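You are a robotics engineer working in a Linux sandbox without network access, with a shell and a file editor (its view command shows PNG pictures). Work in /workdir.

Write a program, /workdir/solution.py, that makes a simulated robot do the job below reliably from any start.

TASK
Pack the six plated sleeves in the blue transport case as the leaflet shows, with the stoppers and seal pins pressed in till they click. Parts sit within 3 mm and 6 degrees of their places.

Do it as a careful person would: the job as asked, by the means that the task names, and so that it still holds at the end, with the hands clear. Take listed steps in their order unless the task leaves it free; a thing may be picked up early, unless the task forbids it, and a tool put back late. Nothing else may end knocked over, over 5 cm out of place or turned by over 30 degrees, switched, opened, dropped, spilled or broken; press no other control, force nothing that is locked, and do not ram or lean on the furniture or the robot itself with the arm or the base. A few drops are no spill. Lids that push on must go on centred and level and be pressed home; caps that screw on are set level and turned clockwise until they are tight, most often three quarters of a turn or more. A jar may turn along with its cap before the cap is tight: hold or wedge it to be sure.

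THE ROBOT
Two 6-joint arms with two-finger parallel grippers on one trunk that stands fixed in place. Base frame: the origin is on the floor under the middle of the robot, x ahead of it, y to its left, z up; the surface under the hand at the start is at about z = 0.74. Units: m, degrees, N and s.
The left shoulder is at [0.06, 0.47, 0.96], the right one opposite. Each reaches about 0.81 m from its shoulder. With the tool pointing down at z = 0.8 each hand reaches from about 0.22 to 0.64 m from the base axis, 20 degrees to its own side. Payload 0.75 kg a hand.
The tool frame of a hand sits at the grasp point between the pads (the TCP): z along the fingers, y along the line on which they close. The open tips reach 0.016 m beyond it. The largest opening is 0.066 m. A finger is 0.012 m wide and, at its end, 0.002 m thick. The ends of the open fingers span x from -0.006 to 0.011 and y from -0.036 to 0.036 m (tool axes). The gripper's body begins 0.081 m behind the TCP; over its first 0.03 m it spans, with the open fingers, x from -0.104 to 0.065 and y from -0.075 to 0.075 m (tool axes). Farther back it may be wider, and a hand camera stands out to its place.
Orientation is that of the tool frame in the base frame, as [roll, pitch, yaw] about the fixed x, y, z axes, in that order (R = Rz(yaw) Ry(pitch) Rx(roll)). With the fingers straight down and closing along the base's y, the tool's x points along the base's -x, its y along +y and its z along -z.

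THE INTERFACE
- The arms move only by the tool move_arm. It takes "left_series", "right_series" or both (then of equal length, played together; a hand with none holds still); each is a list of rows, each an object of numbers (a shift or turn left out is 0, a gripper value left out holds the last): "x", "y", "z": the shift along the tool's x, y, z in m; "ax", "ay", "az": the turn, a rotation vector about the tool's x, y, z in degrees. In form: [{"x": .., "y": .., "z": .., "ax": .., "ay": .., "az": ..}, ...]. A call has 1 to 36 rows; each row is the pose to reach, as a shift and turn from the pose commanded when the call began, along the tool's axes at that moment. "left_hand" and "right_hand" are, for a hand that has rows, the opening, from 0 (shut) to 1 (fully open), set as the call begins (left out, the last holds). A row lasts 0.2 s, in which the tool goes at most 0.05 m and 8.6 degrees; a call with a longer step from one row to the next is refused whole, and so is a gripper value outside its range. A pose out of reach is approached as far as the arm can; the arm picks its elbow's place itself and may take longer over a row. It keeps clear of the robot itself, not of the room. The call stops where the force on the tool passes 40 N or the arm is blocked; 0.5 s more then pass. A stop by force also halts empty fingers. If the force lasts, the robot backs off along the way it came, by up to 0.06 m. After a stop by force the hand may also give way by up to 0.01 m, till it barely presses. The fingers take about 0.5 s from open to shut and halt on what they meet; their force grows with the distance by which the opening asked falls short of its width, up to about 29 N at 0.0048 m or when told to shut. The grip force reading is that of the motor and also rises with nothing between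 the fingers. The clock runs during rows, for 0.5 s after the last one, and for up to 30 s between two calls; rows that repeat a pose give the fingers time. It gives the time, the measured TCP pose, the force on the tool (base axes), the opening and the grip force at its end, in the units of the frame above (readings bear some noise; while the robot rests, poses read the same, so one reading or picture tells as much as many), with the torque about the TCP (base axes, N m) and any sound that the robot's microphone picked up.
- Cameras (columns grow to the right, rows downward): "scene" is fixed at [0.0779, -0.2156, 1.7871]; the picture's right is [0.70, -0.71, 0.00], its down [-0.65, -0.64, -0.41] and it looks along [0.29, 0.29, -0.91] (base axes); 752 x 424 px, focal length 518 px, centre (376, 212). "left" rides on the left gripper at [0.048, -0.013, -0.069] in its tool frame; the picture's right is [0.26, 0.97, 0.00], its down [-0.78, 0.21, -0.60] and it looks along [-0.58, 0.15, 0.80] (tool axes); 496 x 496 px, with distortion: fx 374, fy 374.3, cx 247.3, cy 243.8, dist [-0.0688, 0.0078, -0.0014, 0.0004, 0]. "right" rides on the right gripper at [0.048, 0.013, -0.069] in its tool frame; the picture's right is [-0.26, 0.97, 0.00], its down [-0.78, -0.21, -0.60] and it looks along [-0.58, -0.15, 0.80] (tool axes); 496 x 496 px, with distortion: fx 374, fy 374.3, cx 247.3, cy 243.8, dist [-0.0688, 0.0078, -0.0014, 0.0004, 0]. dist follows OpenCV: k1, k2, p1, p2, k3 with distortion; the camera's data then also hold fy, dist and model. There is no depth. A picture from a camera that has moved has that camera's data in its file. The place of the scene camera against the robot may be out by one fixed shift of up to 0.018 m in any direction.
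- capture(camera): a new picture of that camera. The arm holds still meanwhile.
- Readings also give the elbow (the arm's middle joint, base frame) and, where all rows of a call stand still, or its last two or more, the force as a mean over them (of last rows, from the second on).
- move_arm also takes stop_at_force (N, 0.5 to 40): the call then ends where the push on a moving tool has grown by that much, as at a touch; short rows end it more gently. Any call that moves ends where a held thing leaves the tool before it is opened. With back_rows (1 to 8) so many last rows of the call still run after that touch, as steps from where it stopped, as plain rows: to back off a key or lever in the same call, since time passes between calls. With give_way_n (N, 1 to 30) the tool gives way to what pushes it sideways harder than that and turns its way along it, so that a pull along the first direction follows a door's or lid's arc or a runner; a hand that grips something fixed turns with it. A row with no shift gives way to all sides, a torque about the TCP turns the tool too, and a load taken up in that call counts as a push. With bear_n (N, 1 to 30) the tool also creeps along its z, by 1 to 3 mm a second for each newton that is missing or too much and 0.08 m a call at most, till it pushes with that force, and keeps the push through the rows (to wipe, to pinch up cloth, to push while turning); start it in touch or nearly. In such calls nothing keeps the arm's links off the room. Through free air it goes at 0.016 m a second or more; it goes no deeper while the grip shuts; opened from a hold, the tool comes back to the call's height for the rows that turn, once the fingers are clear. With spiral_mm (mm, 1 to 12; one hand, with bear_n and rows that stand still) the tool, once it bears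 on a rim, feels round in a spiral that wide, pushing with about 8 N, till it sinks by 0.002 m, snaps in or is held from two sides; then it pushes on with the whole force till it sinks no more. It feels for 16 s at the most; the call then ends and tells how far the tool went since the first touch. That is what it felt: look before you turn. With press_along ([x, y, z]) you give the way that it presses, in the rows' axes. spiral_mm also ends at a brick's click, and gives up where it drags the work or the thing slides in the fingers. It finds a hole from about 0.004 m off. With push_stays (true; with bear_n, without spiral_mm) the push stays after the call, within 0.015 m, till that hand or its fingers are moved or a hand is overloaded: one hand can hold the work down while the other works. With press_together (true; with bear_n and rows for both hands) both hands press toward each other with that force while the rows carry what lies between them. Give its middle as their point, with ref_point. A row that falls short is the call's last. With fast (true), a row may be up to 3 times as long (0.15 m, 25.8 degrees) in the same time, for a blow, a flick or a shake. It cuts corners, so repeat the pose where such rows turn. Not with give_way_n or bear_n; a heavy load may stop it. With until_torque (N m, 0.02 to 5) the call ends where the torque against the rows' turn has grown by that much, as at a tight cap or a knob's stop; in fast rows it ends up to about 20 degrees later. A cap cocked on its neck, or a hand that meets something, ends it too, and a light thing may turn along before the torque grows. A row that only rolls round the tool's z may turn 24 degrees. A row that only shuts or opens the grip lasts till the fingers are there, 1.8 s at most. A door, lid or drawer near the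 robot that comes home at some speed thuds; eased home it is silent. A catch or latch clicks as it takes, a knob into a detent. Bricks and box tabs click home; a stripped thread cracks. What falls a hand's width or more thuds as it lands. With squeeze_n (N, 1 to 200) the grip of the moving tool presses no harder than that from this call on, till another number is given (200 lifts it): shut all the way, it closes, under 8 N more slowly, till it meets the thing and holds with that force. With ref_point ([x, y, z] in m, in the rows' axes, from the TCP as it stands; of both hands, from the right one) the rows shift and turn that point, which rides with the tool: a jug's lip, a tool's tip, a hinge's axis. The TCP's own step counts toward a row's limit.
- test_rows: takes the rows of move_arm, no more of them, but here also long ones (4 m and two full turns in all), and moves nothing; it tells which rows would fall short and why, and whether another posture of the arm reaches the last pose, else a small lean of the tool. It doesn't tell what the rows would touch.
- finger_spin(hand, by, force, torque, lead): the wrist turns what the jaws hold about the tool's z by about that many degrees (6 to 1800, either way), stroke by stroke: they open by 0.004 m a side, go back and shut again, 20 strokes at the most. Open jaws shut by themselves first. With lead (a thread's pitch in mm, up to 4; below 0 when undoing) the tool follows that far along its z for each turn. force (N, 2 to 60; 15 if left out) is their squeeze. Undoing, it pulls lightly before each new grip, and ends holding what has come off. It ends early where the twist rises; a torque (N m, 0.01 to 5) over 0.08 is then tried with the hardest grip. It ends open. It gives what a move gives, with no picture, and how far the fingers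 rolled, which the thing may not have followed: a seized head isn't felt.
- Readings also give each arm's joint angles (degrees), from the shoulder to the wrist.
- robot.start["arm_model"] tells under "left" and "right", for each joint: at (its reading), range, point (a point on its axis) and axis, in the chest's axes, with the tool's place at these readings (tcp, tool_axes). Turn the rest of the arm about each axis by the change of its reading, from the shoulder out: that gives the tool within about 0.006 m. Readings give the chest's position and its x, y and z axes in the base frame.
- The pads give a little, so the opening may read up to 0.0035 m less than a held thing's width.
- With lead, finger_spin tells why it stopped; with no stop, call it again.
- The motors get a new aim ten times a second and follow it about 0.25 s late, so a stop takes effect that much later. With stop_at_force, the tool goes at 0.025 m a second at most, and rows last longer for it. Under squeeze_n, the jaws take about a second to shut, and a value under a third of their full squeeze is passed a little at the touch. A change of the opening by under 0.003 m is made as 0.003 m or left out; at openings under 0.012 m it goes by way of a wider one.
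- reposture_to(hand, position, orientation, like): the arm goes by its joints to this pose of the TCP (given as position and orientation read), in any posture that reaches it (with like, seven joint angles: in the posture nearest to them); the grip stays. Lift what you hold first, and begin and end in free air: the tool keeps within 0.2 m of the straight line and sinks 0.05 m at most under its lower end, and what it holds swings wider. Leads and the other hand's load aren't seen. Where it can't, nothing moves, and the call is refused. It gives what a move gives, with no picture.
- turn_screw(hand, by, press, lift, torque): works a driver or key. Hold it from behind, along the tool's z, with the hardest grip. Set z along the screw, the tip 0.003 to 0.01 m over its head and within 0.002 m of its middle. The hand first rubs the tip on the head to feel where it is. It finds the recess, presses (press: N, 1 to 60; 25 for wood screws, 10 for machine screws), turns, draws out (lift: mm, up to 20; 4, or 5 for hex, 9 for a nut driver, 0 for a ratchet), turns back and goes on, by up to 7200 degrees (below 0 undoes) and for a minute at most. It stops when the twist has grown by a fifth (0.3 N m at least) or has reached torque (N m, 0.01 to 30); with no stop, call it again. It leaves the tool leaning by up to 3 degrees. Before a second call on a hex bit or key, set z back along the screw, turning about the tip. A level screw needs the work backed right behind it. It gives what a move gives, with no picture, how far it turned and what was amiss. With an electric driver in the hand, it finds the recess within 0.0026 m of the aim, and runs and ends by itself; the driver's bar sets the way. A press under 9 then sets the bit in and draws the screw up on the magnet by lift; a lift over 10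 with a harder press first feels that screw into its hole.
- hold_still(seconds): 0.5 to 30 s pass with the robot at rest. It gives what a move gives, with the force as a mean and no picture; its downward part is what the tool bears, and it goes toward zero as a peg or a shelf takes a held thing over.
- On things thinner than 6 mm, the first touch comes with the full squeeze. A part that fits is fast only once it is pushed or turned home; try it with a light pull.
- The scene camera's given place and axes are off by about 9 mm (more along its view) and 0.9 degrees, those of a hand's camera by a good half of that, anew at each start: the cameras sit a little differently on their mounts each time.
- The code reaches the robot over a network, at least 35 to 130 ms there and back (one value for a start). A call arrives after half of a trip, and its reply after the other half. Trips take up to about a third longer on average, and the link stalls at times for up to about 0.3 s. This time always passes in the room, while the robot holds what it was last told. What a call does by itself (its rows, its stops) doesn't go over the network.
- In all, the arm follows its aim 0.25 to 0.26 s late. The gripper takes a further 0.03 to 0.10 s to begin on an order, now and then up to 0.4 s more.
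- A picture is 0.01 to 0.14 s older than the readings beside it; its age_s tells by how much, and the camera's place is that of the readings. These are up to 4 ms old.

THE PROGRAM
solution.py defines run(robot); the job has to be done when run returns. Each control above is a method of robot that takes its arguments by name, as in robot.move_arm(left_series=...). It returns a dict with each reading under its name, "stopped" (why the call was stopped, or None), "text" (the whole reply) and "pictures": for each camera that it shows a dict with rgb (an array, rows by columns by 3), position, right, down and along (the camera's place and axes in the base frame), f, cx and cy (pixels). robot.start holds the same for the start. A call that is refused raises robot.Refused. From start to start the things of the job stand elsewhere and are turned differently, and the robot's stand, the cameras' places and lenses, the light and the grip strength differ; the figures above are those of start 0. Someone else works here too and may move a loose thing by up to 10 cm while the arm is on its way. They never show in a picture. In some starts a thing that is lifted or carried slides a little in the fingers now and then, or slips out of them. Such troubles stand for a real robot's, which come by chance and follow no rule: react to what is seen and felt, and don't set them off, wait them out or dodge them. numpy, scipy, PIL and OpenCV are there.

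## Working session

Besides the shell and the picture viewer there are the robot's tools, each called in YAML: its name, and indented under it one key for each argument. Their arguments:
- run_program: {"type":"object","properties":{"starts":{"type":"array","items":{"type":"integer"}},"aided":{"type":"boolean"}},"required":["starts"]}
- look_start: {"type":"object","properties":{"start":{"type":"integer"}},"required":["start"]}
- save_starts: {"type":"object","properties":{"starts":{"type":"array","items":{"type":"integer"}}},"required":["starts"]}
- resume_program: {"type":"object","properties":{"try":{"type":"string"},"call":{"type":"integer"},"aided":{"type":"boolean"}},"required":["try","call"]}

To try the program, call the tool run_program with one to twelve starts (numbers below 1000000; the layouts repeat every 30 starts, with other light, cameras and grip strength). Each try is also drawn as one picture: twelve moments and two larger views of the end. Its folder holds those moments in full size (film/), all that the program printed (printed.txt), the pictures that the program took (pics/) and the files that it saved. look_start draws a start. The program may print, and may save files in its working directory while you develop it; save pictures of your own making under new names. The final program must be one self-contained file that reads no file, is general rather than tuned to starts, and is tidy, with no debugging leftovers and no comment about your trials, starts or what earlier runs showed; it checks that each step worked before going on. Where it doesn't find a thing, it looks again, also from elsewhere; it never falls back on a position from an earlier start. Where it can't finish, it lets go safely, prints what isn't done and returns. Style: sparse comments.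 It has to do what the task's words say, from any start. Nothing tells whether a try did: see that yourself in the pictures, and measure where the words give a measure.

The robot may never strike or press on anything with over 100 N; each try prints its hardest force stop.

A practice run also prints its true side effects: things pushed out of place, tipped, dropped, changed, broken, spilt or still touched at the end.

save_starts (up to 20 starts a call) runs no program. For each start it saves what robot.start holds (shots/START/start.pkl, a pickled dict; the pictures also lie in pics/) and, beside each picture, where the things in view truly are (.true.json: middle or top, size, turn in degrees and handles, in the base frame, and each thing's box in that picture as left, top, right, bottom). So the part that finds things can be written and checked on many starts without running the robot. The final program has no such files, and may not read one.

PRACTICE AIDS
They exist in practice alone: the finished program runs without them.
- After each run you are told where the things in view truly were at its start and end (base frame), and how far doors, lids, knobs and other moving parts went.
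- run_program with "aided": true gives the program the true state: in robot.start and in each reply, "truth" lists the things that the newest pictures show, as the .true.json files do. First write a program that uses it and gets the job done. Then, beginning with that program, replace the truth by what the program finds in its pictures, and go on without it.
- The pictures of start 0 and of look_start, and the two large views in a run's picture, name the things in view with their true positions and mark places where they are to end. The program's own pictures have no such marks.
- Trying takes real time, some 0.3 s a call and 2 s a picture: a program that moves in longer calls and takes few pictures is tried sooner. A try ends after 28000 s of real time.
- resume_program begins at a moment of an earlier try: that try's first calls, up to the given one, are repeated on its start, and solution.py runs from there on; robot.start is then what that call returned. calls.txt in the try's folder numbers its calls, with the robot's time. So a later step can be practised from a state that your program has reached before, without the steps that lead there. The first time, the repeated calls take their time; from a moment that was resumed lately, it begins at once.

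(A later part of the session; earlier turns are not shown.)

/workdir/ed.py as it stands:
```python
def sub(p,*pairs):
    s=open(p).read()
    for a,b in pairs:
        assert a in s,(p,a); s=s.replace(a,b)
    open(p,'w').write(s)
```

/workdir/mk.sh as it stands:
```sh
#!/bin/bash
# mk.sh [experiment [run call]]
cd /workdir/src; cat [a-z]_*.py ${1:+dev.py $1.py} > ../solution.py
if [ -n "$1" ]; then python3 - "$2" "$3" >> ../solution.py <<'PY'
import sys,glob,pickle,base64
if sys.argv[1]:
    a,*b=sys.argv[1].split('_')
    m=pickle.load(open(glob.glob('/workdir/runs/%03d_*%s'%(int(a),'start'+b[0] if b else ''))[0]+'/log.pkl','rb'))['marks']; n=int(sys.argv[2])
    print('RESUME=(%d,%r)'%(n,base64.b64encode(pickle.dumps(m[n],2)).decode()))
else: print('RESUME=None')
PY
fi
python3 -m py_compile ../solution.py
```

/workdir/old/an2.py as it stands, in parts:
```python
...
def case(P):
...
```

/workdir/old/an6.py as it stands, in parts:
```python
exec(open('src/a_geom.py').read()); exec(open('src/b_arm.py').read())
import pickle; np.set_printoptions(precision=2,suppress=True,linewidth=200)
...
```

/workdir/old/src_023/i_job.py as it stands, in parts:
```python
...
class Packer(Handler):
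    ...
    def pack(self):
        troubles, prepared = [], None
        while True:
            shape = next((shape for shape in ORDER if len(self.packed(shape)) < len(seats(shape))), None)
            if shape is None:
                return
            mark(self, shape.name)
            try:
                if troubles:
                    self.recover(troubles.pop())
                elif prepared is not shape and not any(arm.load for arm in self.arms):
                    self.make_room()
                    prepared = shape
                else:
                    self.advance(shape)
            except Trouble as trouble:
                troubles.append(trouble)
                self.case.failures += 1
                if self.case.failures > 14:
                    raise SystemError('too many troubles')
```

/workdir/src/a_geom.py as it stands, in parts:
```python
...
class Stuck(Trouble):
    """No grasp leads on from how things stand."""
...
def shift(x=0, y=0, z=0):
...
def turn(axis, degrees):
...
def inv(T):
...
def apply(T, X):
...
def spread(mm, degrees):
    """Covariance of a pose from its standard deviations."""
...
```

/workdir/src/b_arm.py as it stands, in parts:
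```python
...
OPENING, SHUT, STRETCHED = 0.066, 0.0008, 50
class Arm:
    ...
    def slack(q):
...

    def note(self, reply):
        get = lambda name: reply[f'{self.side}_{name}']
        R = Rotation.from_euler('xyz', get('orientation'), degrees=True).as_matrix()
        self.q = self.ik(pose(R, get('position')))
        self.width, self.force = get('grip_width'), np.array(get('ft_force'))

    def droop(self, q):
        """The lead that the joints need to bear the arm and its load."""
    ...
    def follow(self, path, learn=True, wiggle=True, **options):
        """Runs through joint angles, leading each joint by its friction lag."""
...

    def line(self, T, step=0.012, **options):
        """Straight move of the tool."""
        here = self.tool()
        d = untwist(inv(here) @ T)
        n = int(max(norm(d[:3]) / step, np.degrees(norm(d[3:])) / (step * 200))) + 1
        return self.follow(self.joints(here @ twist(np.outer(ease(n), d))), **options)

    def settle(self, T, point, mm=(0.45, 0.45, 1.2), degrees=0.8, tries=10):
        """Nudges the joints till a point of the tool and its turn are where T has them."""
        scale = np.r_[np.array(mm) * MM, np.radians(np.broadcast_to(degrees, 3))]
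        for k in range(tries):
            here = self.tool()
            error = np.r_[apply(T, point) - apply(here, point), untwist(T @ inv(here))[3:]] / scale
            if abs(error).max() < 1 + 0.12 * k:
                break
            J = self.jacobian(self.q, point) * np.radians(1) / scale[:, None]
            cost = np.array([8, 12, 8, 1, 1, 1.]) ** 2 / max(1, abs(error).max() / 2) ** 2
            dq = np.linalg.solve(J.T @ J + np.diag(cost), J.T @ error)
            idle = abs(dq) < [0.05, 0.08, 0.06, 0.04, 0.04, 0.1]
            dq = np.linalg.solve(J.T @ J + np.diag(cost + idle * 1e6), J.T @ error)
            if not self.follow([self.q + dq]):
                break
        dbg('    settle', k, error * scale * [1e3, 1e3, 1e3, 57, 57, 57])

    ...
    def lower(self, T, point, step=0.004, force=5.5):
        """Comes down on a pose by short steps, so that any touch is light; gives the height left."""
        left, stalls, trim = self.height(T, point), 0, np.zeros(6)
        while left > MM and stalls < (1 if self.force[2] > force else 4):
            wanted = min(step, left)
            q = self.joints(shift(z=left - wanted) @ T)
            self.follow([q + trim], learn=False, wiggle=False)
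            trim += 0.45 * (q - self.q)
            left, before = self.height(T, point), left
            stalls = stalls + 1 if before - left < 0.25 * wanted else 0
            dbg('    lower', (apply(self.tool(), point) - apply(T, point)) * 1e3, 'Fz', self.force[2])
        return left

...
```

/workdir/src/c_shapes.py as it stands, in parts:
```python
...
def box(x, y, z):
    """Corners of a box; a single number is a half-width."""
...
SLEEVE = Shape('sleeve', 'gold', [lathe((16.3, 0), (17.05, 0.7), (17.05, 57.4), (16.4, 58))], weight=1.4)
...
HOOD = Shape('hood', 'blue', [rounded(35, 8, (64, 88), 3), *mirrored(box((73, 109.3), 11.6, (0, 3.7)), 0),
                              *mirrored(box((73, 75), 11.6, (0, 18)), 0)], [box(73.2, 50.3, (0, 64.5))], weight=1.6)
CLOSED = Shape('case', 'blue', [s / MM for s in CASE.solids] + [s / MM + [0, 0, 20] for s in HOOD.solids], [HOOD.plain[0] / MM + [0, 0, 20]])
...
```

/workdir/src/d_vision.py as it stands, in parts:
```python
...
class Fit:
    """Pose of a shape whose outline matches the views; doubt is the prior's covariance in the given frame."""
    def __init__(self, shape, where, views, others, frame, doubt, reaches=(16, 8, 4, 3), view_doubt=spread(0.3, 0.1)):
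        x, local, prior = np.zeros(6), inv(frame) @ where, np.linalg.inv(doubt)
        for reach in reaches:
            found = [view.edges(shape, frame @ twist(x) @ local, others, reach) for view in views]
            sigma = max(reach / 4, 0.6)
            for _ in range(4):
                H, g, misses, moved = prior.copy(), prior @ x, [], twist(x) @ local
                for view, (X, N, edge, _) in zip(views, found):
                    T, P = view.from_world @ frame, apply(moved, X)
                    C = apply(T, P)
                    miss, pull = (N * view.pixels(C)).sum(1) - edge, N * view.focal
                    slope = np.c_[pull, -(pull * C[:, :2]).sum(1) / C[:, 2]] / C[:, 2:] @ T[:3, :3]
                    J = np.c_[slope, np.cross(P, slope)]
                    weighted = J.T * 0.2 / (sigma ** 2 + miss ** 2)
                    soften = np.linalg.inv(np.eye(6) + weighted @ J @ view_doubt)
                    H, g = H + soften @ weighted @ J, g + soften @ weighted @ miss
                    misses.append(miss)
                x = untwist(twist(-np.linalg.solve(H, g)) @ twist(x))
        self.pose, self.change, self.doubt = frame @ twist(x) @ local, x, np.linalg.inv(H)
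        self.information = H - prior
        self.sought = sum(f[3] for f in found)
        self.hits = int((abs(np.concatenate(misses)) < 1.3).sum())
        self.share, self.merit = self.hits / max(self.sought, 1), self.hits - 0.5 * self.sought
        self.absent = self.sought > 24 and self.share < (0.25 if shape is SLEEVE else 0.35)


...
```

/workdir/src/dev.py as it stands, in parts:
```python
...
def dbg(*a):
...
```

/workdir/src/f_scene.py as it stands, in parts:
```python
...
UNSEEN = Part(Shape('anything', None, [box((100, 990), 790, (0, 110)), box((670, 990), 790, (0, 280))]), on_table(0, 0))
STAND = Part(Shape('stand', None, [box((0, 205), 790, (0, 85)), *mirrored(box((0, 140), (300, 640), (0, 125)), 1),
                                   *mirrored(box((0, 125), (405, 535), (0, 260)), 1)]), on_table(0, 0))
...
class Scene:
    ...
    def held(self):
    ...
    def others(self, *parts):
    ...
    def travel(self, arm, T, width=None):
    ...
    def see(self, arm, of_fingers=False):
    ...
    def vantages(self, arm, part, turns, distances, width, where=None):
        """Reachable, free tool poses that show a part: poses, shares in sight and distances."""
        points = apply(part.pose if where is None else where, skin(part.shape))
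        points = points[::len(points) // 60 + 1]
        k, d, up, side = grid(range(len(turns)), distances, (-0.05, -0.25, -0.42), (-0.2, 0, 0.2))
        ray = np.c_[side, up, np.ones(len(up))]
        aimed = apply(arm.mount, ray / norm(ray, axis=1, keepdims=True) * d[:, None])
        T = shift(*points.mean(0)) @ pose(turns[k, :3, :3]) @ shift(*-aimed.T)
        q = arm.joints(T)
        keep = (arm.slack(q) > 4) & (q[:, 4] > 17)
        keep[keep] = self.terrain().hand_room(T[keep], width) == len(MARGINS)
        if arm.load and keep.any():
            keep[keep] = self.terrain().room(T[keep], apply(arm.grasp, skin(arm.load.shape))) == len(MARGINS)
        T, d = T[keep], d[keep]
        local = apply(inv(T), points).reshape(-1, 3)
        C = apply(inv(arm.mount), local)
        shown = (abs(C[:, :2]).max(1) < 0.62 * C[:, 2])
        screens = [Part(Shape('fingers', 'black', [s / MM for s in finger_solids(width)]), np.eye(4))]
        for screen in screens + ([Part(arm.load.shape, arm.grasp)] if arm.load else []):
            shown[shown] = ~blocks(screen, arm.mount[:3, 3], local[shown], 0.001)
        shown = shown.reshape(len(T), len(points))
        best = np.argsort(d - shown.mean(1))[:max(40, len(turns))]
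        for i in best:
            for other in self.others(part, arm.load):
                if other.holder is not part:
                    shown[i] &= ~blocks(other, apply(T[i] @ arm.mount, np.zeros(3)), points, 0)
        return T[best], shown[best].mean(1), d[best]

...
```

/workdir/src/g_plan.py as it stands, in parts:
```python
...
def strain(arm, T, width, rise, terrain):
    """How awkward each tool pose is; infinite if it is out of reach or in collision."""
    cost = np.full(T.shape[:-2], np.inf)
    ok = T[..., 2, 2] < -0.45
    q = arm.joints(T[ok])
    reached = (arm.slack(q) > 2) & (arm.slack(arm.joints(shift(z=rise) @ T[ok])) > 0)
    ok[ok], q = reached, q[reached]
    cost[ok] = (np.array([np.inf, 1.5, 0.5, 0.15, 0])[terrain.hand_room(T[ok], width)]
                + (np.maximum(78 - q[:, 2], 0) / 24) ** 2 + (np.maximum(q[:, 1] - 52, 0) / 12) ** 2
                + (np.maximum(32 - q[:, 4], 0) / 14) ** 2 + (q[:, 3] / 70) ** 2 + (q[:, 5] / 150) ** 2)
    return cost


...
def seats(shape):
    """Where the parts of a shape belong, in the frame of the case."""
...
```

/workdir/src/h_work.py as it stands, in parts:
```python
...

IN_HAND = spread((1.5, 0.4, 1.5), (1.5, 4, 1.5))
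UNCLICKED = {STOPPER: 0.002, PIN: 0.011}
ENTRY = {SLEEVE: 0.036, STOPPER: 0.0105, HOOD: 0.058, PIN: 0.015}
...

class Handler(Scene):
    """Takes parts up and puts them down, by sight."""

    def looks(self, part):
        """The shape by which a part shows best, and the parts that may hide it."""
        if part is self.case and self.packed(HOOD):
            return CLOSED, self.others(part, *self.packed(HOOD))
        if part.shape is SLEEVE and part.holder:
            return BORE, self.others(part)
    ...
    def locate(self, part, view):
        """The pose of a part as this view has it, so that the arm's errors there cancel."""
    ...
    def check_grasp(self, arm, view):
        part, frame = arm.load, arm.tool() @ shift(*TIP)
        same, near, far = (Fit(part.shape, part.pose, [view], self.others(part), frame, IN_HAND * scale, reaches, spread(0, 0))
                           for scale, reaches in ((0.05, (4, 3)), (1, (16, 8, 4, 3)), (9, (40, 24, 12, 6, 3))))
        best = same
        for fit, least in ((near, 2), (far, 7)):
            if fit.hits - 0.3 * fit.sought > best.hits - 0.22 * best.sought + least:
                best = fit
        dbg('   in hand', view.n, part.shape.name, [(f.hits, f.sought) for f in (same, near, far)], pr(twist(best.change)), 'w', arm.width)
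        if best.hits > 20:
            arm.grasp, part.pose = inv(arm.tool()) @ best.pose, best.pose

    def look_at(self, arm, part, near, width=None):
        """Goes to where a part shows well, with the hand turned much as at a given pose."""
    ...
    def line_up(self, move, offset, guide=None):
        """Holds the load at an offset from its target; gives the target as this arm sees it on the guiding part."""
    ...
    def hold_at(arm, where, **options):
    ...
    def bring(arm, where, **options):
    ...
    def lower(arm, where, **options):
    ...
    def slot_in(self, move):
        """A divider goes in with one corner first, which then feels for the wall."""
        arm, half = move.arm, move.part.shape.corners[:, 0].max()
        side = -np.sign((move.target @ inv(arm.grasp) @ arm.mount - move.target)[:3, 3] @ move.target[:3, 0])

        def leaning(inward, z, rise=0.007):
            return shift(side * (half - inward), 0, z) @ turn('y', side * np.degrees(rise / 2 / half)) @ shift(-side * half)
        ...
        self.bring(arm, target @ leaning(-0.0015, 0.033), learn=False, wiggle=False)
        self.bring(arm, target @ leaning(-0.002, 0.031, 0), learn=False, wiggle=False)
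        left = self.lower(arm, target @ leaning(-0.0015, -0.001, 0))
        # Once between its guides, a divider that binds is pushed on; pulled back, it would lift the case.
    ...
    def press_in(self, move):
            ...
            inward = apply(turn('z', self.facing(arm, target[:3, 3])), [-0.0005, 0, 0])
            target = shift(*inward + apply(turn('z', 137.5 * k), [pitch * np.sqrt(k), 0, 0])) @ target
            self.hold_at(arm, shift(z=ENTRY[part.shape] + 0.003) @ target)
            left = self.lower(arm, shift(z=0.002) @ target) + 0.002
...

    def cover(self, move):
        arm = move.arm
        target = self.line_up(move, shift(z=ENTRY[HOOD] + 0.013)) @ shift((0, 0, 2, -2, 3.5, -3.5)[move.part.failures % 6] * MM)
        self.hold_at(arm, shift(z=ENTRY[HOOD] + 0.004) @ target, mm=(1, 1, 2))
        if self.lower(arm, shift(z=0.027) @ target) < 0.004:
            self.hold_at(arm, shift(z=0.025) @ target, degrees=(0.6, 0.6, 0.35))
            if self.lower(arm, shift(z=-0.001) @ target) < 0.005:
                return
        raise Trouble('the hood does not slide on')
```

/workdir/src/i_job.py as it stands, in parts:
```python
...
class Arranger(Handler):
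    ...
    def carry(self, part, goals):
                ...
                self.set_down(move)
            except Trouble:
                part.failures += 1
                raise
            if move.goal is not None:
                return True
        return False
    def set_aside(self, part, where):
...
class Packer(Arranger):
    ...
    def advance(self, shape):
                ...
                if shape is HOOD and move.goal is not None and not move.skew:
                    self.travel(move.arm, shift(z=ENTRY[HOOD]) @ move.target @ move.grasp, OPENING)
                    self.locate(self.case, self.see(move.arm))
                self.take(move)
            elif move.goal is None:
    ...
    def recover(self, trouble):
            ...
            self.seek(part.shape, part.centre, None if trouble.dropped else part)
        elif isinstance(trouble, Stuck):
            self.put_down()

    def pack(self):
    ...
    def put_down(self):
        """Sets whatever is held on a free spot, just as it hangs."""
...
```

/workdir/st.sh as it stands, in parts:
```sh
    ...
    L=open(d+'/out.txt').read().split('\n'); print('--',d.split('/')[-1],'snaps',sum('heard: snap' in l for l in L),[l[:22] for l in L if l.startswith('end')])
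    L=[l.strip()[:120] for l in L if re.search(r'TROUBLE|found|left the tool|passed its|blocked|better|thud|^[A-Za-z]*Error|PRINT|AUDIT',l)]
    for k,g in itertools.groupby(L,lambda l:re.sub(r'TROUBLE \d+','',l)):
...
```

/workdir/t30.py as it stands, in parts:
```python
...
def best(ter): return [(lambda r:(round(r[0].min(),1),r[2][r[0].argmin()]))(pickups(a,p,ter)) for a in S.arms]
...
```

```bash
cd /workdir && cat > e.py <<'EOF'
from ed import sub
sub('src/b_arm.py',
("""    def note(self, reply):""","""    def headroom(self, T):
        \"\"\"How far the wrist keeps off the robot's own stand.\"\"\"
        wrist = apply(T, [0, 0, -self.hand])
        return wrist[..., 2] - 0.915 + np.maximum(wrist[..., 0] - 0.19, 0)

    def note(self, reply):"""),
("""        self.width, self.force = get('grip_width'), np.array(get('ft_force'))
""","""        self.width, self.force = get('grip_width'), np.array(get('ft_force'))
        self.cramped = any(words in reply.get('text', '') for words in ('leant on', "robot's body"))
"""),
("""    def line(self, T, step=0.012, **options):""","""    def nudge(self, q, **options):
        done = self.follow([q], **options)
        if self.cramped:
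            raise Stuck(f'the {self.side} arm has no room')
        return done

    def line(self, T, step=0.012, **options):"""),
("if not self.follow([self.q + dq]):","if not self.nudge(self.q + dq):"),
("self.follow([q + trim], learn=False, wiggle=False)","self.nudge(q + trim, learn=False, wiggle=False)"),
)
sub('src/f_scene.py',
("box((0, 205), 790, (0, 85))","box((0, 205), 790, (0, 92))"),
("keep = (arm.slack(q) > 4) & (q[:, 4] > 17)","keep = (arm.slack(q) > 4) & (q[:, 4] > 17) & (arm.headroom(T) > 0)"),
)
sub('src/g_plan.py',
("ok = T[..., 2, 2] < -0.45","ok = (T[..., 2, 2] < -0.45) & (arm.headroom(T) > 0)"),
("""+ (q[:, 3] / 70) ** 2 + (q[:, 5] / 150) ** 2)""","""+ (q[:, 3] / 70) ** 2 + (q[:, 5] / 150) ** 2
                + (np.maximum(0.025 - arm.headroom(T[ok]), 0) / 0.02) ** 2)"""),
)
sub('src/d_vision.py',
("(0.25 if shape is SLEEVE else 0.35)","(0.25 if shape in (SLEEVE, CLOSED) else 0.35)"))
sub('src/h_work.py',
("""        same, near, far = (Fit(part.shape, part.pose, [view], self.others(part), frame, IN_HAND * scale, reaches, spread(0, 0))
""","""        doubt = spread((1.5, 0.4, 1.5), 0.15 if part.shape is HOOD else (1.5, 4, 1.5))
        same, near, far = (Fit(part.shape, part.pose, [view], self.others(part), frame, doubt * scale, reaches, spread(0, 0))
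"""),
("IN_HAND = spread((1.5, 0.4, 1.5), (1.5, 4, 1.5))\n",""),
("""        if best.hits > 20:
            arm.grasp""","""        # Little of the clear hood shows, so only a plain slip counts.
        if best.hits > 20 and not (part.shape is HOOD and same.share > 0.5):
            arm.grasp"""),
("""        self.bring(arm, target @ leaning(-0.002, 0.031, 0), learn=False, wiggle=False)
""","""        self.bring(arm, target @ leaning(-0.002, 0.0325, 0), learn=False, wiggle=False)
        self.hold_at(arm, target @ leaning(-0.001, 0.0325, 0), mm=(0.7, 0.7, 1.2), tries=3)
"""),
("""            target = shift(*inward + apply(turn('z', 137.5 * k), [pitch * np.sqrt(k), 0, 0])) @ target
""","""            target = shift(*inward) @ spiral(k, pitch) @ target
"""),
("""class Handler(Scene):""","""def spiral(k, pitch):
    \"\"\"The k-th of a series of shifts that fill a widening disc evenly.\"\"\"
    return shift(*apply(turn('z', 137.5 * k), [pitch * np.sqrt(k), 0, 0]))


class Handler(Scene):"""),
)
s=open('src/h_work.py').read(); i=s.index('    def cover(self, move):')
s=s[:i]+'''    def cover(self, move):
        """The hood is seated only if it stops at the right height; where it stands on the rim, it is tried a little aside."""
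        arm = move.arm
        target = self.line_up(move, shift(z=ENTRY[HOOD] + 0.013))
        self.hold_at(arm, shift(z=ENTRY[HOOD] + 0.004) @ target, mm=(1, 1, 2))
        for k in range(10 if self.lower(arm, shift(z=0.027) @ target) < 0.004 else 0):
            aside = target @ spiral(k, 0.0014)
            self.hold_at(arm, shift(z=0.025) @ aside, degrees=(0.6, 0.6, 0.35))
            left = self.lower(arm, shift(z=-0.008) @ aside) - 0.008
            if 0.003 < left < 0.014:
                left = self.lower(arm, shift(z=-0.008) @ aside, force=12) - 0.008
            dbg('   HOP hood', k, '%.1f' % (left * 1e3))
            if abs(left) < 0.005:
                return
            if left < 0:
                break
        raise Stuck('the hood does not slide on')
'''
open('src/h_work.py','w').write(s)
sub('src/i_job.py',
("""                    self.travel(move.arm, shift(z=ENTRY[HOOD]) @ move.target @ move.grasp, OPENING)
                    self.locate(self.case, self.see(move.arm))
""","""                    self.locate(self.case, self.look_at(move.arm, self.case, move.target @ move.grasp, OPENING))
                    self.travel(move.arm, shift(z=ENTRY[HOOD]) @ self.case.pose @ seats(HOOD)[0] @ inv(goals[0]) @ move.target @ move.grasp, OPENING)
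                    self.locate(self.case, self.see(move.arm))
"""),
("""        except Trouble:
            move.part.failures += 1
            raise

    def back_off""","""        except Trouble as trouble:
            move.part.failures += 1
            if type(trouble) is Trouble and move.part.failures % 3 == 0:
                raise Stuck(str(trouble)) from trouble
            raise

    def back_off"""),
("""        elif isinstance(trouble, Stuck):
            self.put_down()
""","""        elif isinstance(trouble, Stuck) and not any(part.fallen and self.set_aside(part, self.case.pose) for part in self.held()):
            self.put_down()
"""),
)
EOF
python3 e.py && sed -i "s/passed its|blocked/passed its|blocked|leant|s body|HOP hood [1-9]/" st.sh && grep -n "ENTRY\[HOOD\]" src/i_job.py
```

```text
300:                    self.travel(move.arm, shift(z=ENTRY[HOOD]) @ self.case.pose @ seats(HOOD)[0] @ inv(goals[0]) @ move.target @ move.grasp, OPENING)
```

```bash
cd /workdir && cat > e.py <<'EOF'
from ed import sub
sub('src/i_job.py',
("shift(z=ENTRY[HOOD]) @ self.case.pose @ seats(HOOD)[0] @ inv(goals[0]) @ move.target @ move.grasp, OPENING)","shift(z=ENTRY[HOOD]) @ move.target @ move.grasp, OPENING)"))
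EOF
python3 e.py; (time python3 sim.py 25_16 25_2 25_10 25_28 25_29 25_7 0 1 8 13 > s1.txt 2>&1) 2>&1 | grep real & python3 sim.py 14 15 17 18 19 20 21 22 23 24 25 > s2.txt 2>&1; wait; cat s1.txt s2.txt | cut -c1-260
```

```text
real	2m17.454s
25_16: stR4> caL7> diL8 diL6 diL8 slL4 slR4 slL5 slL6 slL8> slR4 slL8> slR5 stR4 stR4 stL4 stL5 stR5 stL6 skew-28 hoR7 piL7 piL14> piR9 | 11 s
25_2: caL4> diL5 diL4 diL5 slL4 slL4 slL4 slL4 slL4 slL5 stL4 stR5 stL5 stR6 stR9 stL9 hoR10> hoL5 piL15> piR9 piL28> piR15> piL9 | 18 s
25_10: DRAG diL8 diL6 diL7 slL4 slL4 slL5 slL5 slL7 slL7 stL5 stR7 stL7 stR8> stL4 stR8> stL5 [q3=45] stL9 skew-35 hoR8> skew-35 piR9> hoL8 piR8 piL12> piL7 | 24 s
25_28: DRAG slL4> caR4> diL7 diL5 diL6 slR4 slL4 slL4 slL4 slR4 slR6 stR4 stR4 stR4 stR5 stR5 stR6 hoR5 piR6 piR18> piL12> piL6 | 10 s
25_29: caR11> caL7> [q3=44] diL9 diL5 [q3=43] diL7 slL4 slL4 slL4 slL4 slL4 slL4 stR8 stR8> stL4 stR8 stR8> stL4 stR8> stL4 stR8> stL4 hoR10> hoL5 piL8 piR12> piR7 | 16 s
25_7: diL6 diL5 diL5 slL4 slL4 slL4 slL4 slL6 slL6 stL4 stL4 stR6 stR7 stR8> stL4 stL10 skew14 hoR10 piR7 skew14 piL7 | 12 s
0: piL7> diL7 diL5 diL6 slL4 slL4 slL4 slL5 slL5 slL6 stL4 stL4 stL5 stR5 stL5 stL6 hoR7 piL7 piL13> piR8 | 10 s
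1: caR7> diL5 diL5 diL6 slL4 slL4 slL4 slL4 slL5 slL6 stL4 stR6 stR6 stR7 stL8 stR8> stL4 hoR12> hoL8 piL9 piR15> piR7 | 11 s
8: caR4> diL7 diL5 diL6 slL4 slL5 slL5 slL6 slL6 slR7 stR4 stR4 stL4 stR5 stR5 stR5 hoR5 piL9 piL18> piR9 | 10 s
13: caL6> diL5 diL4 diL5 slL4 slL4 slL4 slL4 slL4 slL6 stL4 stL5 stR6 stR7 stR7 stR8> stL4 hoR11> hoL6 piR7 piL20> piR13> piL7 | 12 s
14: caR6> diL9 diL6 diL7 slL4 slL5 slL5 slL6 slL7 slL8 stR4 stL5 stR5 stR5 stR6 stR7 hoR6 piL10 piL13> piR8 | 10 s
15: caL4> diL4 diL4 diL4 slL4 slL4 slL4 slL4 slL4 slL5 stL5 stL5 stR7 stR8> stL4 stR8> stL4 stR8> stL4 hoR10> hoL7 piR13> piR6 piR16> piL7 | 18 s
17: caR6> diL4 diL5 diL7 slL4 slL4 slL4 slL5 slL6 slL7 stL4 stL4 stL5 stR5 stR6 stR7 hoR13> hoL8 piL9 piR14> piR6 | 8 s
18: caL4> diL5 diL4 diL5 slL4 slL4 slL4 slL4 slL4 [q3=36] slL11 stL4 stL4 stL5 stR6 stL6 stR8> stL4 hoR12 piR7 piR16> piL7 | 14 s
19: caR5> [q3=44] stR10> diL9 diL5 diL6 slL4 slL5 slL5 slL5 slL5 slL7 stL4 stR5 stL5 stR5 stL5 stR6 hoR6 piL9 piR13> piR7 | 12 s
20: caL5> diL5 diL4 diL5 slL4 slL4 slL4 slL4 slL4 slL6 stL4 stL5 stL7 stR8 stR8> stL4 stR8> stL5 hoR12> hoL8 piR7 piR14> piL7 | 12 s
21: diL6 diL5 diL7 slL4 slL4 slL4 slL6 slL7 slL9 stL4 stR5 stL5 stR6 stR7 stR9 hoR8 piR12> piR7 piR19> piL11 | 8 s
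22: caL4> diL4 diL4 diL5 slL4 slL4 slL4 slL4 slL5 slL6 stL4 stL4 stL5 stL6 stR7 stR8> stL4 hoR10> hoL6 piR14> piR7 piR21> piL8 | 12 s
23: DRAG diL7 diL7 diL10 slL4 slL5 slL6 slL6 slL7> slR4 slL8 stR4 stR4 stR5 stL5 stL5 stL6 hoR5 piL8 piR11 | 10 s
24: caR6> diL8 diL4 diL5 slL4 slL4 slL4 slL4 slL5 slL7 stR4 stL4 stL4 stR5 stR6 stR6 hoR5 piL8 piR10 | 9 s
25: diL4 diL4 diL5 slL4 slL4 slL4 slL4 slL6 slR11> slL4 stL4 stL4 stL4 stL5 stR7 [q3=40] stL9 hoR13> hoL8 piR7 piR15> piL10 | 8 s
```

```bash
cd /workdir && ./mk.sh e10 && cp -r src old/src_027 && grep -h "^end" runs/025_*/out.txt
```

```text
end real 1454 cpu 94 ['VmHWM:\t  395684 kB\n']
end real 1497 cpu 83 ['VmHWM:\t  417908 kB\n']
end real 1375 cpu 82 ['VmHWM:\t  418444 kB\n']
end real 1271 cpu 76 ['VmHWM:\t  409228 kB\n']
end real 1610 cpu 103 ['VmHWM:\t  523048 kB\n']
end real 1668 cpu 110 ['VmHWM:\t  486924 kB\n']
end real 1274 cpu 69 ['VmHWM:\t  393844 kB\n']
end real 1378 cpu 85 ['VmHWM:\t  398188 kB\n']
```

run_program:
  starts: [0,1,8,13,14,15,17,18]
  aided: true

```text
start 0: the program ran to its end; ended at 1720 s after 950 calls; force stops 0; side effects: none; picture: runs/027_start0/film.png
truly, at the start (base frame, m): transport case middle [0.47, 0.047, 0.76], turned -92.0 degrees; long divider middle [0.62, 0.336, 0.765], turned -99.0 degrees; short divider middle [0.551, 0.347, 0.765], turned -99.0 degrees; short divider middle [0.585, 0.341, 0.765], turned -99.0 degrees; plated sleeve middle [0.382, 0.3, 0.769], turned -156.0 degrees; plated sleeve middle [0.447, 0.339, 0.769], turned 55.0 degrees; plated sleeve middle [0.456, 0.237, 0.769], turned 55.0 degrees; plated sleeve middle [0.308, 0.28, 0.769], turned -2.0 degrees; plated sleeve middle [0.637, 0.192, 0.769], turned -14.0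 degrees; plated sleeve middle [0.317, 0.364, 0.769], turned -62.0 degrees; clear hood middle [0.359, -0.275, 0.784], turned -105.0 degrees; green stopper middle [0.36, 0.178, 0.753], turned -108.0 degrees; green stopper middle [0.261, 0.119, 0.753], turned -68.0 degrees; green stopper middle [0.281, 0.058, 0.753], turned -131.0 degrees; green stopper middle [0.297, -0.08, 0.753], turned 102.0 degrees; green stopper middle [0.483, -0.173, 0.753], turned -141.0 degrees
truly, at the end (base frame, m): transport case middle [0.475, 0.042, 0.76], turned -92.0 degrees; long divider middle [0.475, 0.042, 0.761], turned -92.0 degrees; short divider middle [0.476, 0.065, 0.761], turned -2.0 degrees; short divider middle [0.475, 0.02, 0.761], turned -2.0 degrees; plated sleeve middle [0.499, 0.085, 0.773], turned 178.0 degrees; plated sleeve middle [0.453, 0.043, 0.773], turned 4.0 degrees; plated sleeve middle [0.455, 0.088, 0.773], turned 42.0 degrees; plated sleeve middle [0.496, -0.004, 0.773], turned -106.0 degrees; plated sleeve middle [0.452, -0.002, 0.773], turned -57.0 degrees; plated sleeve middle [0.498, 0.042, 0.773], turned -135.0 degrees; clear hood middle [0.476, 0.043, 0.804], turned 88.0 degrees; green stopper middle [0.455, 0.088, 0.805], turned -122.0 degrees; green stopper middle [0.498, 0.042, 0.805], turned 37.0 degrees; green stopper middle [0.453, 0.043, 0.805], turned -71.0 degrees; green stopper middle [0.499, 0.085, 0.805], turned 155.0 degrees; green stopper middle [0.496, -0.004, 0.805], turned -48.0 degrees
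The case is packed and sealed.

start 1: the program ran to its end; ended at 1565 s after 875 calls; force stops 0; side effects: none; picture: runs/027_start1/film.png
truly, at the start (base frame, m): transport case middle [0.589, -0.048, 0.76], turned -86.0 degrees; long divider middle [0.602, 0.24, 0.765], turned -91.0 degrees; short divider middle [0.532, 0.241, 0.765], turned -91.0 degrees; short divider middle [0.567, 0.24, 0.765], turned -91.0 degrees; plated sleeve middle [0.348, 0.205, 0.769], turned 65.0 degrees; plated sleeve middle [0.473, 0.182, 0.769], turned -63.0 degrees; plated sleeve middle [0.285, 0.054, 0.769], turned 151.0 degrees; plated sleeve middle [0.627, 0.101, 0.769], turned 78.0 degrees; plated sleeve middle [0.47, 0.342, 0.769], turned 121.0 degrees; plated sleeve middle [0.43, -0.02, 0.769], turned 166.0 degrees; clear hood middle [0.581, -0.313, 0.784], turned 118.0 degrees; green stopper middle [0.431, -0.111, 0.753], turned 166.0 degrees; green stopper middle [0.362, -0.375, 0.753], turned 130.0 degrees; green stopper middle [0.319, -0.174, 0.753], turned 98.0 degrees; green stopper middle [0.428, -0.27, 0.753], turned 112.0 degrees; green stopper middle [0.498, -0.116, 0.753], turned -173.0 degrees
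truly, at the end (base frame, m): transport case middle [0.438, 0.099, 0.76], turned -59.0 degrees; long divider middle [0.438, 0.099, 0.761], turned -59.0 degrees; short divider middle [0.426, 0.118, 0.761], turned 31.0 degrees; plated sleeve middle [0.418, 0.088, 0.773], turned 57.0 degrees; plated sleeve middle [0.442, 0.048, 0.773], turned -132.0 degrees; plated sleeve middle [0.435, 0.15, 0.773], turned -154.0 degrees; plated sleeve middle [0.456, 0.109, 0.773], turned 17.0 degrees; plated sleeve middle [0.396, 0.126, 0.773], turned 93.0 degrees; plated sleeve middle [0.48, 0.072, 0.773], turned -138.0 degrees; clear hood middle [0.438, 0.099, 0.804], turned -59.0 degrees; green stopper middle [0.418, 0.088, 0.805], turned 100.0 degrees; green stopper middle [0.435, 0.15, 0.805], turned 106.0 degrees; green stopper middle [0.396, 0.126, 0.805], turned -4.0 degrees; green stopper middle [0.456, 0.109, 0.805], turned -102.0 degrees; green stopper middle [0.442, 0.048, 0.805], turned 174.0 degrees; green stopper middle [0.48, 0.072, 0.805], turned 88.0 degrees
The case is packed and sealed.

start 8: the program ran to its end; ended at 1881 s after 1057 calls; force stops 0; side effects: none; picture: runs/027_start8/film.png
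truly, at the start (base frame, m): transport case middle [0.462, -0.029, 0.76], turned 104.0 degrees; long divider middle [0.609, 0.227, 0.765], turned -82.0 degrees; short divider middle [0.54, 0.217, 0.765], turned -82.0 degrees; short divider middle [0.574, 0.222, 0.765], turned -82.0 degrees; plated sleeve middle [0.574, 0.006, 0.769], turned -73.0 degrees; plated sleeve middle [0.354, 0.391, 0.769], turned 157.0 degrees; plated sleeve middle [0.436, 0.147, 0.769], turned -84.0 degrees; plated sleeve middle [0.412, 0.31, 0.769], turned -164.0 degrees; plated sleeve middle [0.423, 0.241, 0.769], turned -96.0 degrees; plated sleeve middle [0.295, 0.276, 0.769], turned -64.0 degrees; clear hood middle [0.568, -0.297, 0.784], turned -94.0 degrees; green stopper middle [0.4, -0.185, 0.753], turned -101.0 degrees; green stopper middle [0.597, -0.091, 0.753], turned -2.0 degrees; green stopper middle [0.352, -0.11, 0.753], turned -9.0 degrees; green stopper middle [0.293, -0.079, 0.753], turned -28.0 degrees; green stopper middle [0.347, -0.31, 0.753], turned -22.0 degrees
truly, at the end (base frame, m): transport case middle [0.399, 0.06, 0.76], turned 139.0 degrees; long divider middle [0.399, 0.06, 0.761], turned -41.0 degrees; short divider middle [0.382, 0.075, 0.761], turned -131.0 degrees; short divider middle [0.416, 0.045, 0.761], turned -130.0 degrees; plated sleeve middle [0.381, 0.106, 0.773], turned 97.0 degrees; plated sleeve middle [0.351, 0.073, 0.773], turned -92.0 degrees; plated sleeve middle [0.414, 0.077, 0.773], turned 171.0 degrees; plated sleeve middle [0.449, 0.048, 0.773], turned -110.0 degrees; plated sleeve middle [0.385, 0.043, 0.773], turned -107.0 degrees; clear hood middle [0.399, 0.06, 0.804], turned -40.0 degrees; green stopper middle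 [0.385, 0.043, 0.805], turned -38.0 degrees; green stopper middle [0.449, 0.048, 0.805], turned 23.0 degrees; green stopper middle [0.419, 0.014, 0.805], turned 27.0 degrees; green stopper middle [0.351, 0.073, 0.805], turned 14.0 degrees; green stopper middle [0.414, 0.077, 0.805], turned 124.0 degrees; green stopper middle [0.381, 0.106, 0.805], turned 48.0 degrees
The case is packed and sealed.

start 13: the program ran to its end; ended at 1539 s after 832 calls; force stops 0; side effects: none; picture: runs/027_start13/film.png
truly, at the start (base frame, m): transport case middle [0.531, 0.008, 0.76], turned -169.0 degrees; long divider middle [0.586, 0.297, 0.765], turned -89.0 degrees; short divider middle [0.516, 0.296, 0.765], turned -89.0 degrees; short divider middle [0.551, 0.296, 0.765], turned -89.0 degrees; plated sleeve middle [0.318, 0.184, 0.769], turned 45.0 degrees; plated sleeve middle [0.29, 0.005, 0.769], turned 175.0 degrees; plated sleeve middle [0.679, 0.285, 0.769], turned 80.0 degrees; plated sleeve middle [0.369, -0.071, 0.769], turned 121.0 degrees; plated sleeve middle [0.437, 0.352, 0.769], turned -96.0 degrees; plated sleeve middle [0.442, 0.196, 0.769], turned 102.0 degrees; clear hood middle [0.534, -0.199, 0.784], turned -50.0 degrees; green stopper middle [0.302, -0.087, 0.753], turned 17.0 degrees; green stopper middle [0.314, -0.178, 0.753], turned -2.0 degrees; green stopper middle [0.576, -0.394, 0.753], turned -155.0 degrees; green stopper middle [0.266, -0.178, 0.753], turned -179.0 degrees; green stopper middle [0.415, -0.378, 0.753], turned 156.0 degrees
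truly, at the end (base frame, m): transport case middle [0.426, 0.079, 0.76], turned 104.0 degrees; long divider middle [0.426, 0.079, 0.761], turned -75.0 degrees; short divider middle [0.42, 0.1, 0.761], turned 14.0 degrees; plated sleeve middle [0.437, 0.128, 0.773], turned 69.0 degrees; plated sleeve middle [0.405, 0.073, 0.773], turned -170.0 degrees; plated sleeve middle [0.448, 0.085, 0.773], turned -9.0 degrees; plated sleeve middle [0.458, 0.041, 0.773], turned 179.0 degrees; plated sleeve middle [0.393, 0.115, 0.773], turned -124.0 degrees; plated sleeve middle [0.415, 0.028, 0.773], turned 87.0 degrees; clear hood middle [0.426, 0.079, 0.804], turned 104.0 degrees; green stopper middle [0.458, 0.041, 0.805], turned 60.0 degrees; green stopper middle [0.405, 0.073, 0.805], turned -105.0 degrees; green stopper middle [0.415, 0.028, 0.805], turned -139.0 degrees; green stopper middle [0.448, 0.085, 0.805], turned 61.0 degrees; green stopper middle [0.393, 0.115, 0.805], turned 90.0 degrees; green stopper middle [0.437, 0.128, 0.805], turned -175.0 degrees
The case is packed and sealed.

start 14: the program ran to its end; ended at 1630 s after 910 calls; force stops 0; side effects: none; picture: runs/027_start14/film.png
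truly, at the start (base frame, m): transport case middle [0.538, 0.028, 0.76], turned 22.0 degrees; long divider middle [0.603, 0.249, 0.765], turned -94.0 degrees; short divider middle [0.534, 0.254, 0.765], turned -94.0 degrees; short divider middle [0.568, 0.251, 0.765], turned -94.0 degrees; plated sleeve middle [0.319, 0.418, 0.769], turned -117.0 degrees; plated sleeve middle [0.378, 0.261, 0.769], turned 54.0 degrees; plated sleeve middle [0.289, 0.233, 0.769], turned -121.0 degrees; plated sleeve middle [0.413, 0.375, 0.769], turned 112.0 degrees; plated sleeve middle [0.294, 0.337, 0.769], turned 87.0 degrees; plated sleeve middle [0.603, 0.411, 0.769], turned -16.0 degrees; clear hood middle [0.555, -0.289, 0.784], turned 85.0 degrees; green stopper middle [0.5, -0.118, 0.753], turned -39.0 degrees; green stopper middle [0.569, -0.129, 0.753], turned 153.0 degrees; green stopper middle [0.376, -0.372, 0.753], turned 26.0 degrees; green stopper middle [0.355, -0.308, 0.753], turned 131.0 degrees; green stopper middle [0.376, -0.061, 0.753], turned 128.0 degrees
truly, at the end (base frame, m): transport case middle [0.42, 0.096, 0.76], turned -59.0 degrees; long divider middle [0.42, 0.096, 0.761], turned -59.0 degrees; short divider middle [0.409, 0.116, 0.761], turned 31.0 degrees; short divider middle [0.432, 0.077, 0.761], turned 31.0 degrees; plated sleeve middle [0.417, 0.146, 0.773], turned -113.0 degrees; plated sleeve middle [0.377, 0.124, 0.773], turned 38.0 degrees; plated sleeve middle [0.4, 0.084, 0.773], turned -123.0 degrees; plated sleeve middle [0.44, 0.105, 0.773], turned 116.0 degrees; plated sleeve middle [0.462, 0.071, 0.773], turned 144.0 degrees; plated sleeve middle [0.423, 0.045, 0.773], turned -52.0 degrees; clear hood middle [0.421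, 0.096, 0.804], turned -59.0 degrees; green stopper middle [0.423, 0.045, 0.805], turned -16.0 degrees; green stopper middle [0.4, 0.084, 0.805], turned -147.0 degrees; green stopper middle [0.417, 0.146, 0.805], turned -40.0 degrees; green stopper middle [0.44, 0.105, 0.805], turned 37.0 degrees; green stopper middle [0.462, 0.071, 0.805], turned 137.0 degrees
The case is packed and sealed.

start 15: the program ran to its end; ended at 1606 s after 886 calls; force stops 0; side effects: none; picture: runs/027_start15/film.png
truly, at the start (base frame, m): transport case middle [0.527, 0.06, 0.76], turned 155.0 degrees; long divider middle [0.535, 0.319, 0.765], turned -87.0 degrees; short divider middle [0.465, 0.316, 0.765], turned -87.0 degrees; short divider middle [0.5, 0.318, 0.765], turned -87.0 degrees; plated sleeve middle [0.284, 0.177, 0.769], turned 70.0 degrees; plated sleeve middle [0.307, -0.078, 0.769], turned 46.0 degrees; plated sleeve middle [0.38, 0.234, 0.769], turned 173.0 degrees; plated sleeve middle [0.3, 0.431, 0.769], turned 166.0 degrees; plated sleeve middle [0.351, 0.116, 0.769], turned 100.0 degrees; plated sleeve middle [0.375, 0.37, 0.769], turned 176.0 degrees; clear hood middle [0.556, -0.307, 0.784], turned 18.0 degrees; green stopper middle [0.366, -0.323, 0.753], turned -59.0 degrees; green stopper middle [0.378, -0.173, 0.753], turned -136.0 degrees; green stopper middle [0.485, -0.108, 0.753], turned -89.0 degrees; green stopper middle [0.48, -0.189, 0.753], turned -44.0 degrees; green stopper middle [0.372, -0.08, 0.753], turned 123.0 degrees
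truly, at the end (base frame, m): transport case middle [0.442, 0.099, 0.76], turned 105.0 degrees; long divider middle [0.442, 0.099, 0.761], turned -75.0 degrees; short divider middle [0.448, 0.078, 0.761], turned 15.0 degrees; short divider middle [0.436, 0.121, 0.761], turned 15.0 degrees; plated sleeve middle [0.42, 0.092, 0.773], turned 61.0 degrees; plated sleeve middle [0.477, 0.062, 0.773], turned 100.0 degrees; plated sleeve middle [0.452, 0.149, 0.773], turned -173.0 degrees; plated sleeve middle [0.463, 0.104, 0.773], turned 110.0 degrees; plated sleeve middle [0.433, 0.05, 0.773], turned 74.0 degrees; plated sleeve middle [0.408, 0.135, 0.773], turned 147.0 degrees; clear hood middle [0.442, 0.099, 0.804], turned 105.0 degrees; green stopper middle [0.452, 0.149, 0.805], turned 33.0 degrees; green stopper middle [0.408, 0.135, 0.805], turned 125.0 degrees; green stopper middle [0.433, 0.05, 0.805], turned -105.0 degrees; green stopper middle [0.42, 0.092, 0.805], turned 63.0 degrees; green stopper middle [0.477, 0.062, 0.805], turned 134.0 degrees
The case is packed and sealed.

start 17: the program ran to its end; ended at 1700 s after 897 calls; force stops 0; side effects: none; picture: runs/027_start17/film.png
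truly, at the start (base frame, m): transport case middle [0.564, -0.037, 0.76], turned -51.0 degrees; long divider middle [0.588, 0.221, 0.765], turned -64.0 degrees; short divider middle [0.525, 0.191, 0.765], turned -64.0 degrees; short divider middle [0.556, 0.206, 0.765], turned -64.0 degrees; plated sleeve middle [0.305, 0.372, 0.769], turned -103.0 degrees; plated sleeve middle [0.464, 0.336, 0.769], turned -50.0 degrees; plated sleeve middle [0.411, 0.143, 0.769], turned 80.0 degrees; plated sleeve middle [0.317, 0.184, 0.769], turned 33.0 degrees; plated sleeve middle [0.402, 0.205, 0.769], turned 114.0 degrees; plated sleeve middle [0.384, 0.298, 0.769], turned 112.0 degrees; clear hood middle [0.602, -0.331, 0.784], turned 171.0 degrees; green stopper middle [0.511, -0.197, 0.753], turned -152.0 degrees; green stopper middle [0.419, -0.06, 0.753], turned 98.0 degrees; green stopper middle [0.429, -0.278, 0.753], turned -1.0 degrees; green stopper middle [0.319, -0.344, 0.753], turned 65.0 degrees; green stopper middle [0.287, 0.012, 0.753], turned 86.0 degrees
truly, at the end (base frame, m): transport case middle [0.46, 0.043, 0.76], turned -88.0 degrees; long divider middle [0.459, 0.043, 0.761], turned -88.0 degrees; short divider middle [0.459, 0.065, 0.761], turned 2.0 degrees; short divider middle [0.461, 0.02, 0.761], turned 2.0 degrees; plated sleeve middle [0.482, 0.043, 0.773], turned 175.0 degrees; plated sleeve middle [0.484, -0.002, 0.773], turned -114.0 degrees; plated sleeve middle [0.481, 0.088, 0.773], turned 96.0 degrees; plated sleeve middle [0.436, 0.088, 0.773], turned 41.0 degrees; plated sleeve middle [0.438, 0.042, 0.773], turned 88.0 degrees; plated sleeve middle [0.439, -0.002, 0.773], turned 49.0 degrees; clear hood middle [0.46,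 0.043, 0.804], turned -89.0 degrees; green stopper middle [0.439, -0.002, 0.805], turned -143.0 degrees; green stopper middle [0.484, -0.002, 0.805], turned 75.0 degrees; green stopper middle [0.438, 0.042, 0.805], turned 119.0 degrees; green stopper middle [0.481, 0.088, 0.805], turned -37.0 degrees; green stopper middle [0.436, 0.088, 0.805], turned 142.0 degrees
The case is packed and sealed.

start 18: the program ran to its end; ended at 1654 s after 939 calls; force stops 6, the hardest at 40 N; side effects: none; picture: runs/027_start18/film.png
truly, at the start (base frame, m): transport case middle [0.471, 0.046, 0.76], turned -89.0 degrees; long divider middle [0.616, 0.322, 0.765], turned -82.0 degrees; short divider middle [0.546, 0.312, 0.765], turned -82.0 degrees; short divider middle [0.581, 0.317, 0.765], turned -82.0 degrees; plated sleeve middle [0.372, 0.159, 0.769], turned 162.0 degrees; plated sleeve middle [0.475, 0.268, 0.769], turned -104.0 degrees; plated sleeve middle [0.361, 0.235, 0.769], turned 40.0 degrees; plated sleeve middle [0.77, 0.259, 0.769], turned 4.0 degrees; plated sleeve middle [0.353, 0.299, 0.769], turned 170.0 degrees; plated sleeve middle [0.478, 0.204, 0.769], turned 22.0 degrees; clear hood middle [0.586, -0.257, 0.784], turned -84.0 degrees; green stopper middle [0.408, -0.231, 0.753], turned -92.0 degrees; green stopper middle [0.624, 0.092, 0.753], turned -90.0 degrees; green stopper middle [0.32, -0.098, 0.753], turned 103.0 degrees; green stopper middle [0.414, -0.176, 0.753], turned 172.0 degrees; green stopper middle [0.298, 0.075, 0.753], turned 160.0 degrees
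truly, at the end (base frame, m): transport case middle [0.473, 0.045, 0.76], turned -89.0 degrees; long divider middle [0.473, 0.045, 0.761], turned -89.0 degrees; short divider middle [0.472, 0.067, 0.761], turned 1.0 degrees; short divider middle [0.473, 0.023, 0.761], turned 1.0 degrees; plated sleeve middle [0.494, 0.09, 0.773], turned -173.0 degrees; plated sleeve middle [0.45, 0.044, 0.773], turned -136.0 degrees; plated sleeve middle [0.452, -0.001, 0.773], turned 65.0 degrees; plated sleeve middle [0.496, 0.001, 0.773], turned 37.0 degrees; plated sleeve middle [0.495, 0.045, 0.773], turned 175.0 degrees; plated sleeve middle [0.449, 0.089, 0.773], turned 8.0 degrees; clear hood middle [0.473, 0.045, 0.804], turned -89.0 degrees; green stopper middle [0.496, 0.001, 0.805], turned 21.0 degrees; green stopper middle [0.495, 0.045, 0.805], turned -130.0 degrees; green stopper middle [0.45, 0.044, 0.805], turned 133.0 degrees; green stopper middle [0.452, -0.001, 0.805], turned -138.0 degrees; green stopper middle [0.449, 0.089, 0.805], turned 139.0 degrees
The case is packed and sealed.
```

```bash
cd /workdir; ./st.sh 27 | grep -v AUDIT | cut -c1-150; grep -B14 -A3 "passed its" runs/027_start18/out.txt | grep -v "TRUE\|measure" | cut -c1-200 | head -90
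```

```text
-- 027_start0 snaps 8 ['end real 1358 cpu 60 [']
   better [0.47 0.05] 88.17602272486678 ['seal pin'] 12.00814955472578 
   TROUBLE 125 the seal pin sits askew in the hand 
   better [0.47 0.05] 88.17602272486678 [] 7.458149554725781 
   TROUBLE 460 lost sight of the stopper 
   PRINT The case is packed and sealed. 
-- 027_start1 snaps 8 ['end real 1239 cpu 55 [']
   better [0.43 0.1 ] 119.99999999999999 [] 8.717543388261646 
   PRINT The case is packed and sealed. 
-- 027_start8 snaps 8 ['end real 1604 cpu 56 [']
   better [0.4  0.06] 135.0 [] 9.727265520222838 
   TROUBLE 876 the seal pin does not click in x4
   PRINT The case is packed and sealed. 
-- 027_start13 snaps 8 ['end real 1246 cpu 52 [']
   better [0.42 0.08] 105.00000000000001 [] 7.045481165842505 
   PRINT The case is packed and sealed. 
-- 027_start14 snaps 8 ['end real 1276 cpu 51 [']
   better [0.42 0.1 ] 119.99999999999999 [] 8.58757844324022 
   TROUBLE 163 the long divider does not slide in 
   PRINT The case is packed and sealed. 
-- 027_start15 snaps 8 ['end real 1321 cpu 52 [']
   better [0.43 0.1 ] 105.00000000000001 [] 6.66803445836625 
   PRINT The case is packed and sealed. 
-- 027_start17 snaps 8 ['end real 1293 cpu 52 [']
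   better [0.46 0.04] 90.0 [] 9.655177032790961 
   [call 351] stopped in row 7 (left hand): the held thing left the tool; the commanded pose is now the measured one [] 
   TROUBLE 351 the sleeve slipped from the hand 
   TROUBLE 359 the left arm is blocked 
   TROUBLE 362 lost sight of the sleeve 
   TROUBLE 367 the left arm is blocked 
   TROUBLE 370 lost sight of the sleeve 
   TROUBLE 375 the left arm is blocked 
   TROUBLE 378 lost sight of the sleeve 
   TROUBLE 385 the left arm is blocked 
   TROUBLE 418 lost sight of the sleeve 
   PRINT The case is packed and sealed. 
-- 027_start18 snaps 8 ['end real 1302 cpu 53 [']
   [call 396] stopped in row 6 (left hand): the force on the tool passed its limit at 40 N (the readings are from after the 
   [call 397] stopped in row 3 (left hand): the force on the tool passed its limit at 40 N (the readings are from after the 
   [call 398] stopped in row 3 (left hand): the force on the tool passed its limit at 40 N (the readings are from after the 
   TROUBLE 398 the left arm is blocked 
   [call 400] stopped in row 4 (left hand): the force on the tool passed its limit at 40 N (the readings are from after the 
   [call 401] stopped in row 5 (left hand): the force on the tool passed its limit at 40 N (the readings are from after the 
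   [call 402] stopped in row 4 (left hand): the force on the tool passed its limit at 40 N (the readings are from after the 
   TROUBLE 402 the left arm is blocked 
   TROUBLE 507 lost sight of the stopper 
   PRINT The case is packed and sealed. 
== call 384 t 741.1 real 572 sleeve
   left [0.77 0.26 0.77] goal 0 cost 12.7 skew 0 grasp [ 0.  0. 50.] tilt 50
    settle 1 [ 0.29  0.33 -2.77 -0.17 -0.09  0.08]
    settle 2 [ 0.36 -0.91 -0.55 -0.13 -0.19 -0.22]
   gripped 0.0335 [-1.  -0.7 -0.1  0.1 -0.2  0.1] q [-12.32  65.78  43.19 -35.26  25.7   43.74]
   in hand 395 sleeve [(105, 117), (107, 118), (106, 117)] [-0.3 -0.   0.1  0.2 -1.  -0.2] w 0.0335
== call 395 t 762.9 real 585 sleeve
   left [0.76 0.26 0.79] goal 0 cost 8.3 skew 0 grasp [ 0.  0. 50.] tilt 50
== call 398 t 767.5 real 592 sleeve
TROUBLE 398 the left arm is blocked
== call 399 t 770.7 real 595 sleeve
   left [0.76 0.26 0.79] goal 0 cost 8.5 skew 0 grasp [ 0.  0. 50.] tilt 50
== call 402 t 775.5 real 600 sleeve
TROUBLE 402 the left arm is blocked
== call 403 t 778.6 real 603 sleeve
```

```bash
cd /workdir && awk '/== call 34[0-9]/{f=1} /== call 44[0-9]/{f=0} f' runs/027_start17/out.txt | grep -v "TRUE\|settle\|lower\|bring" | cut -c1-260 | head -90
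```

```text
(no output)
```

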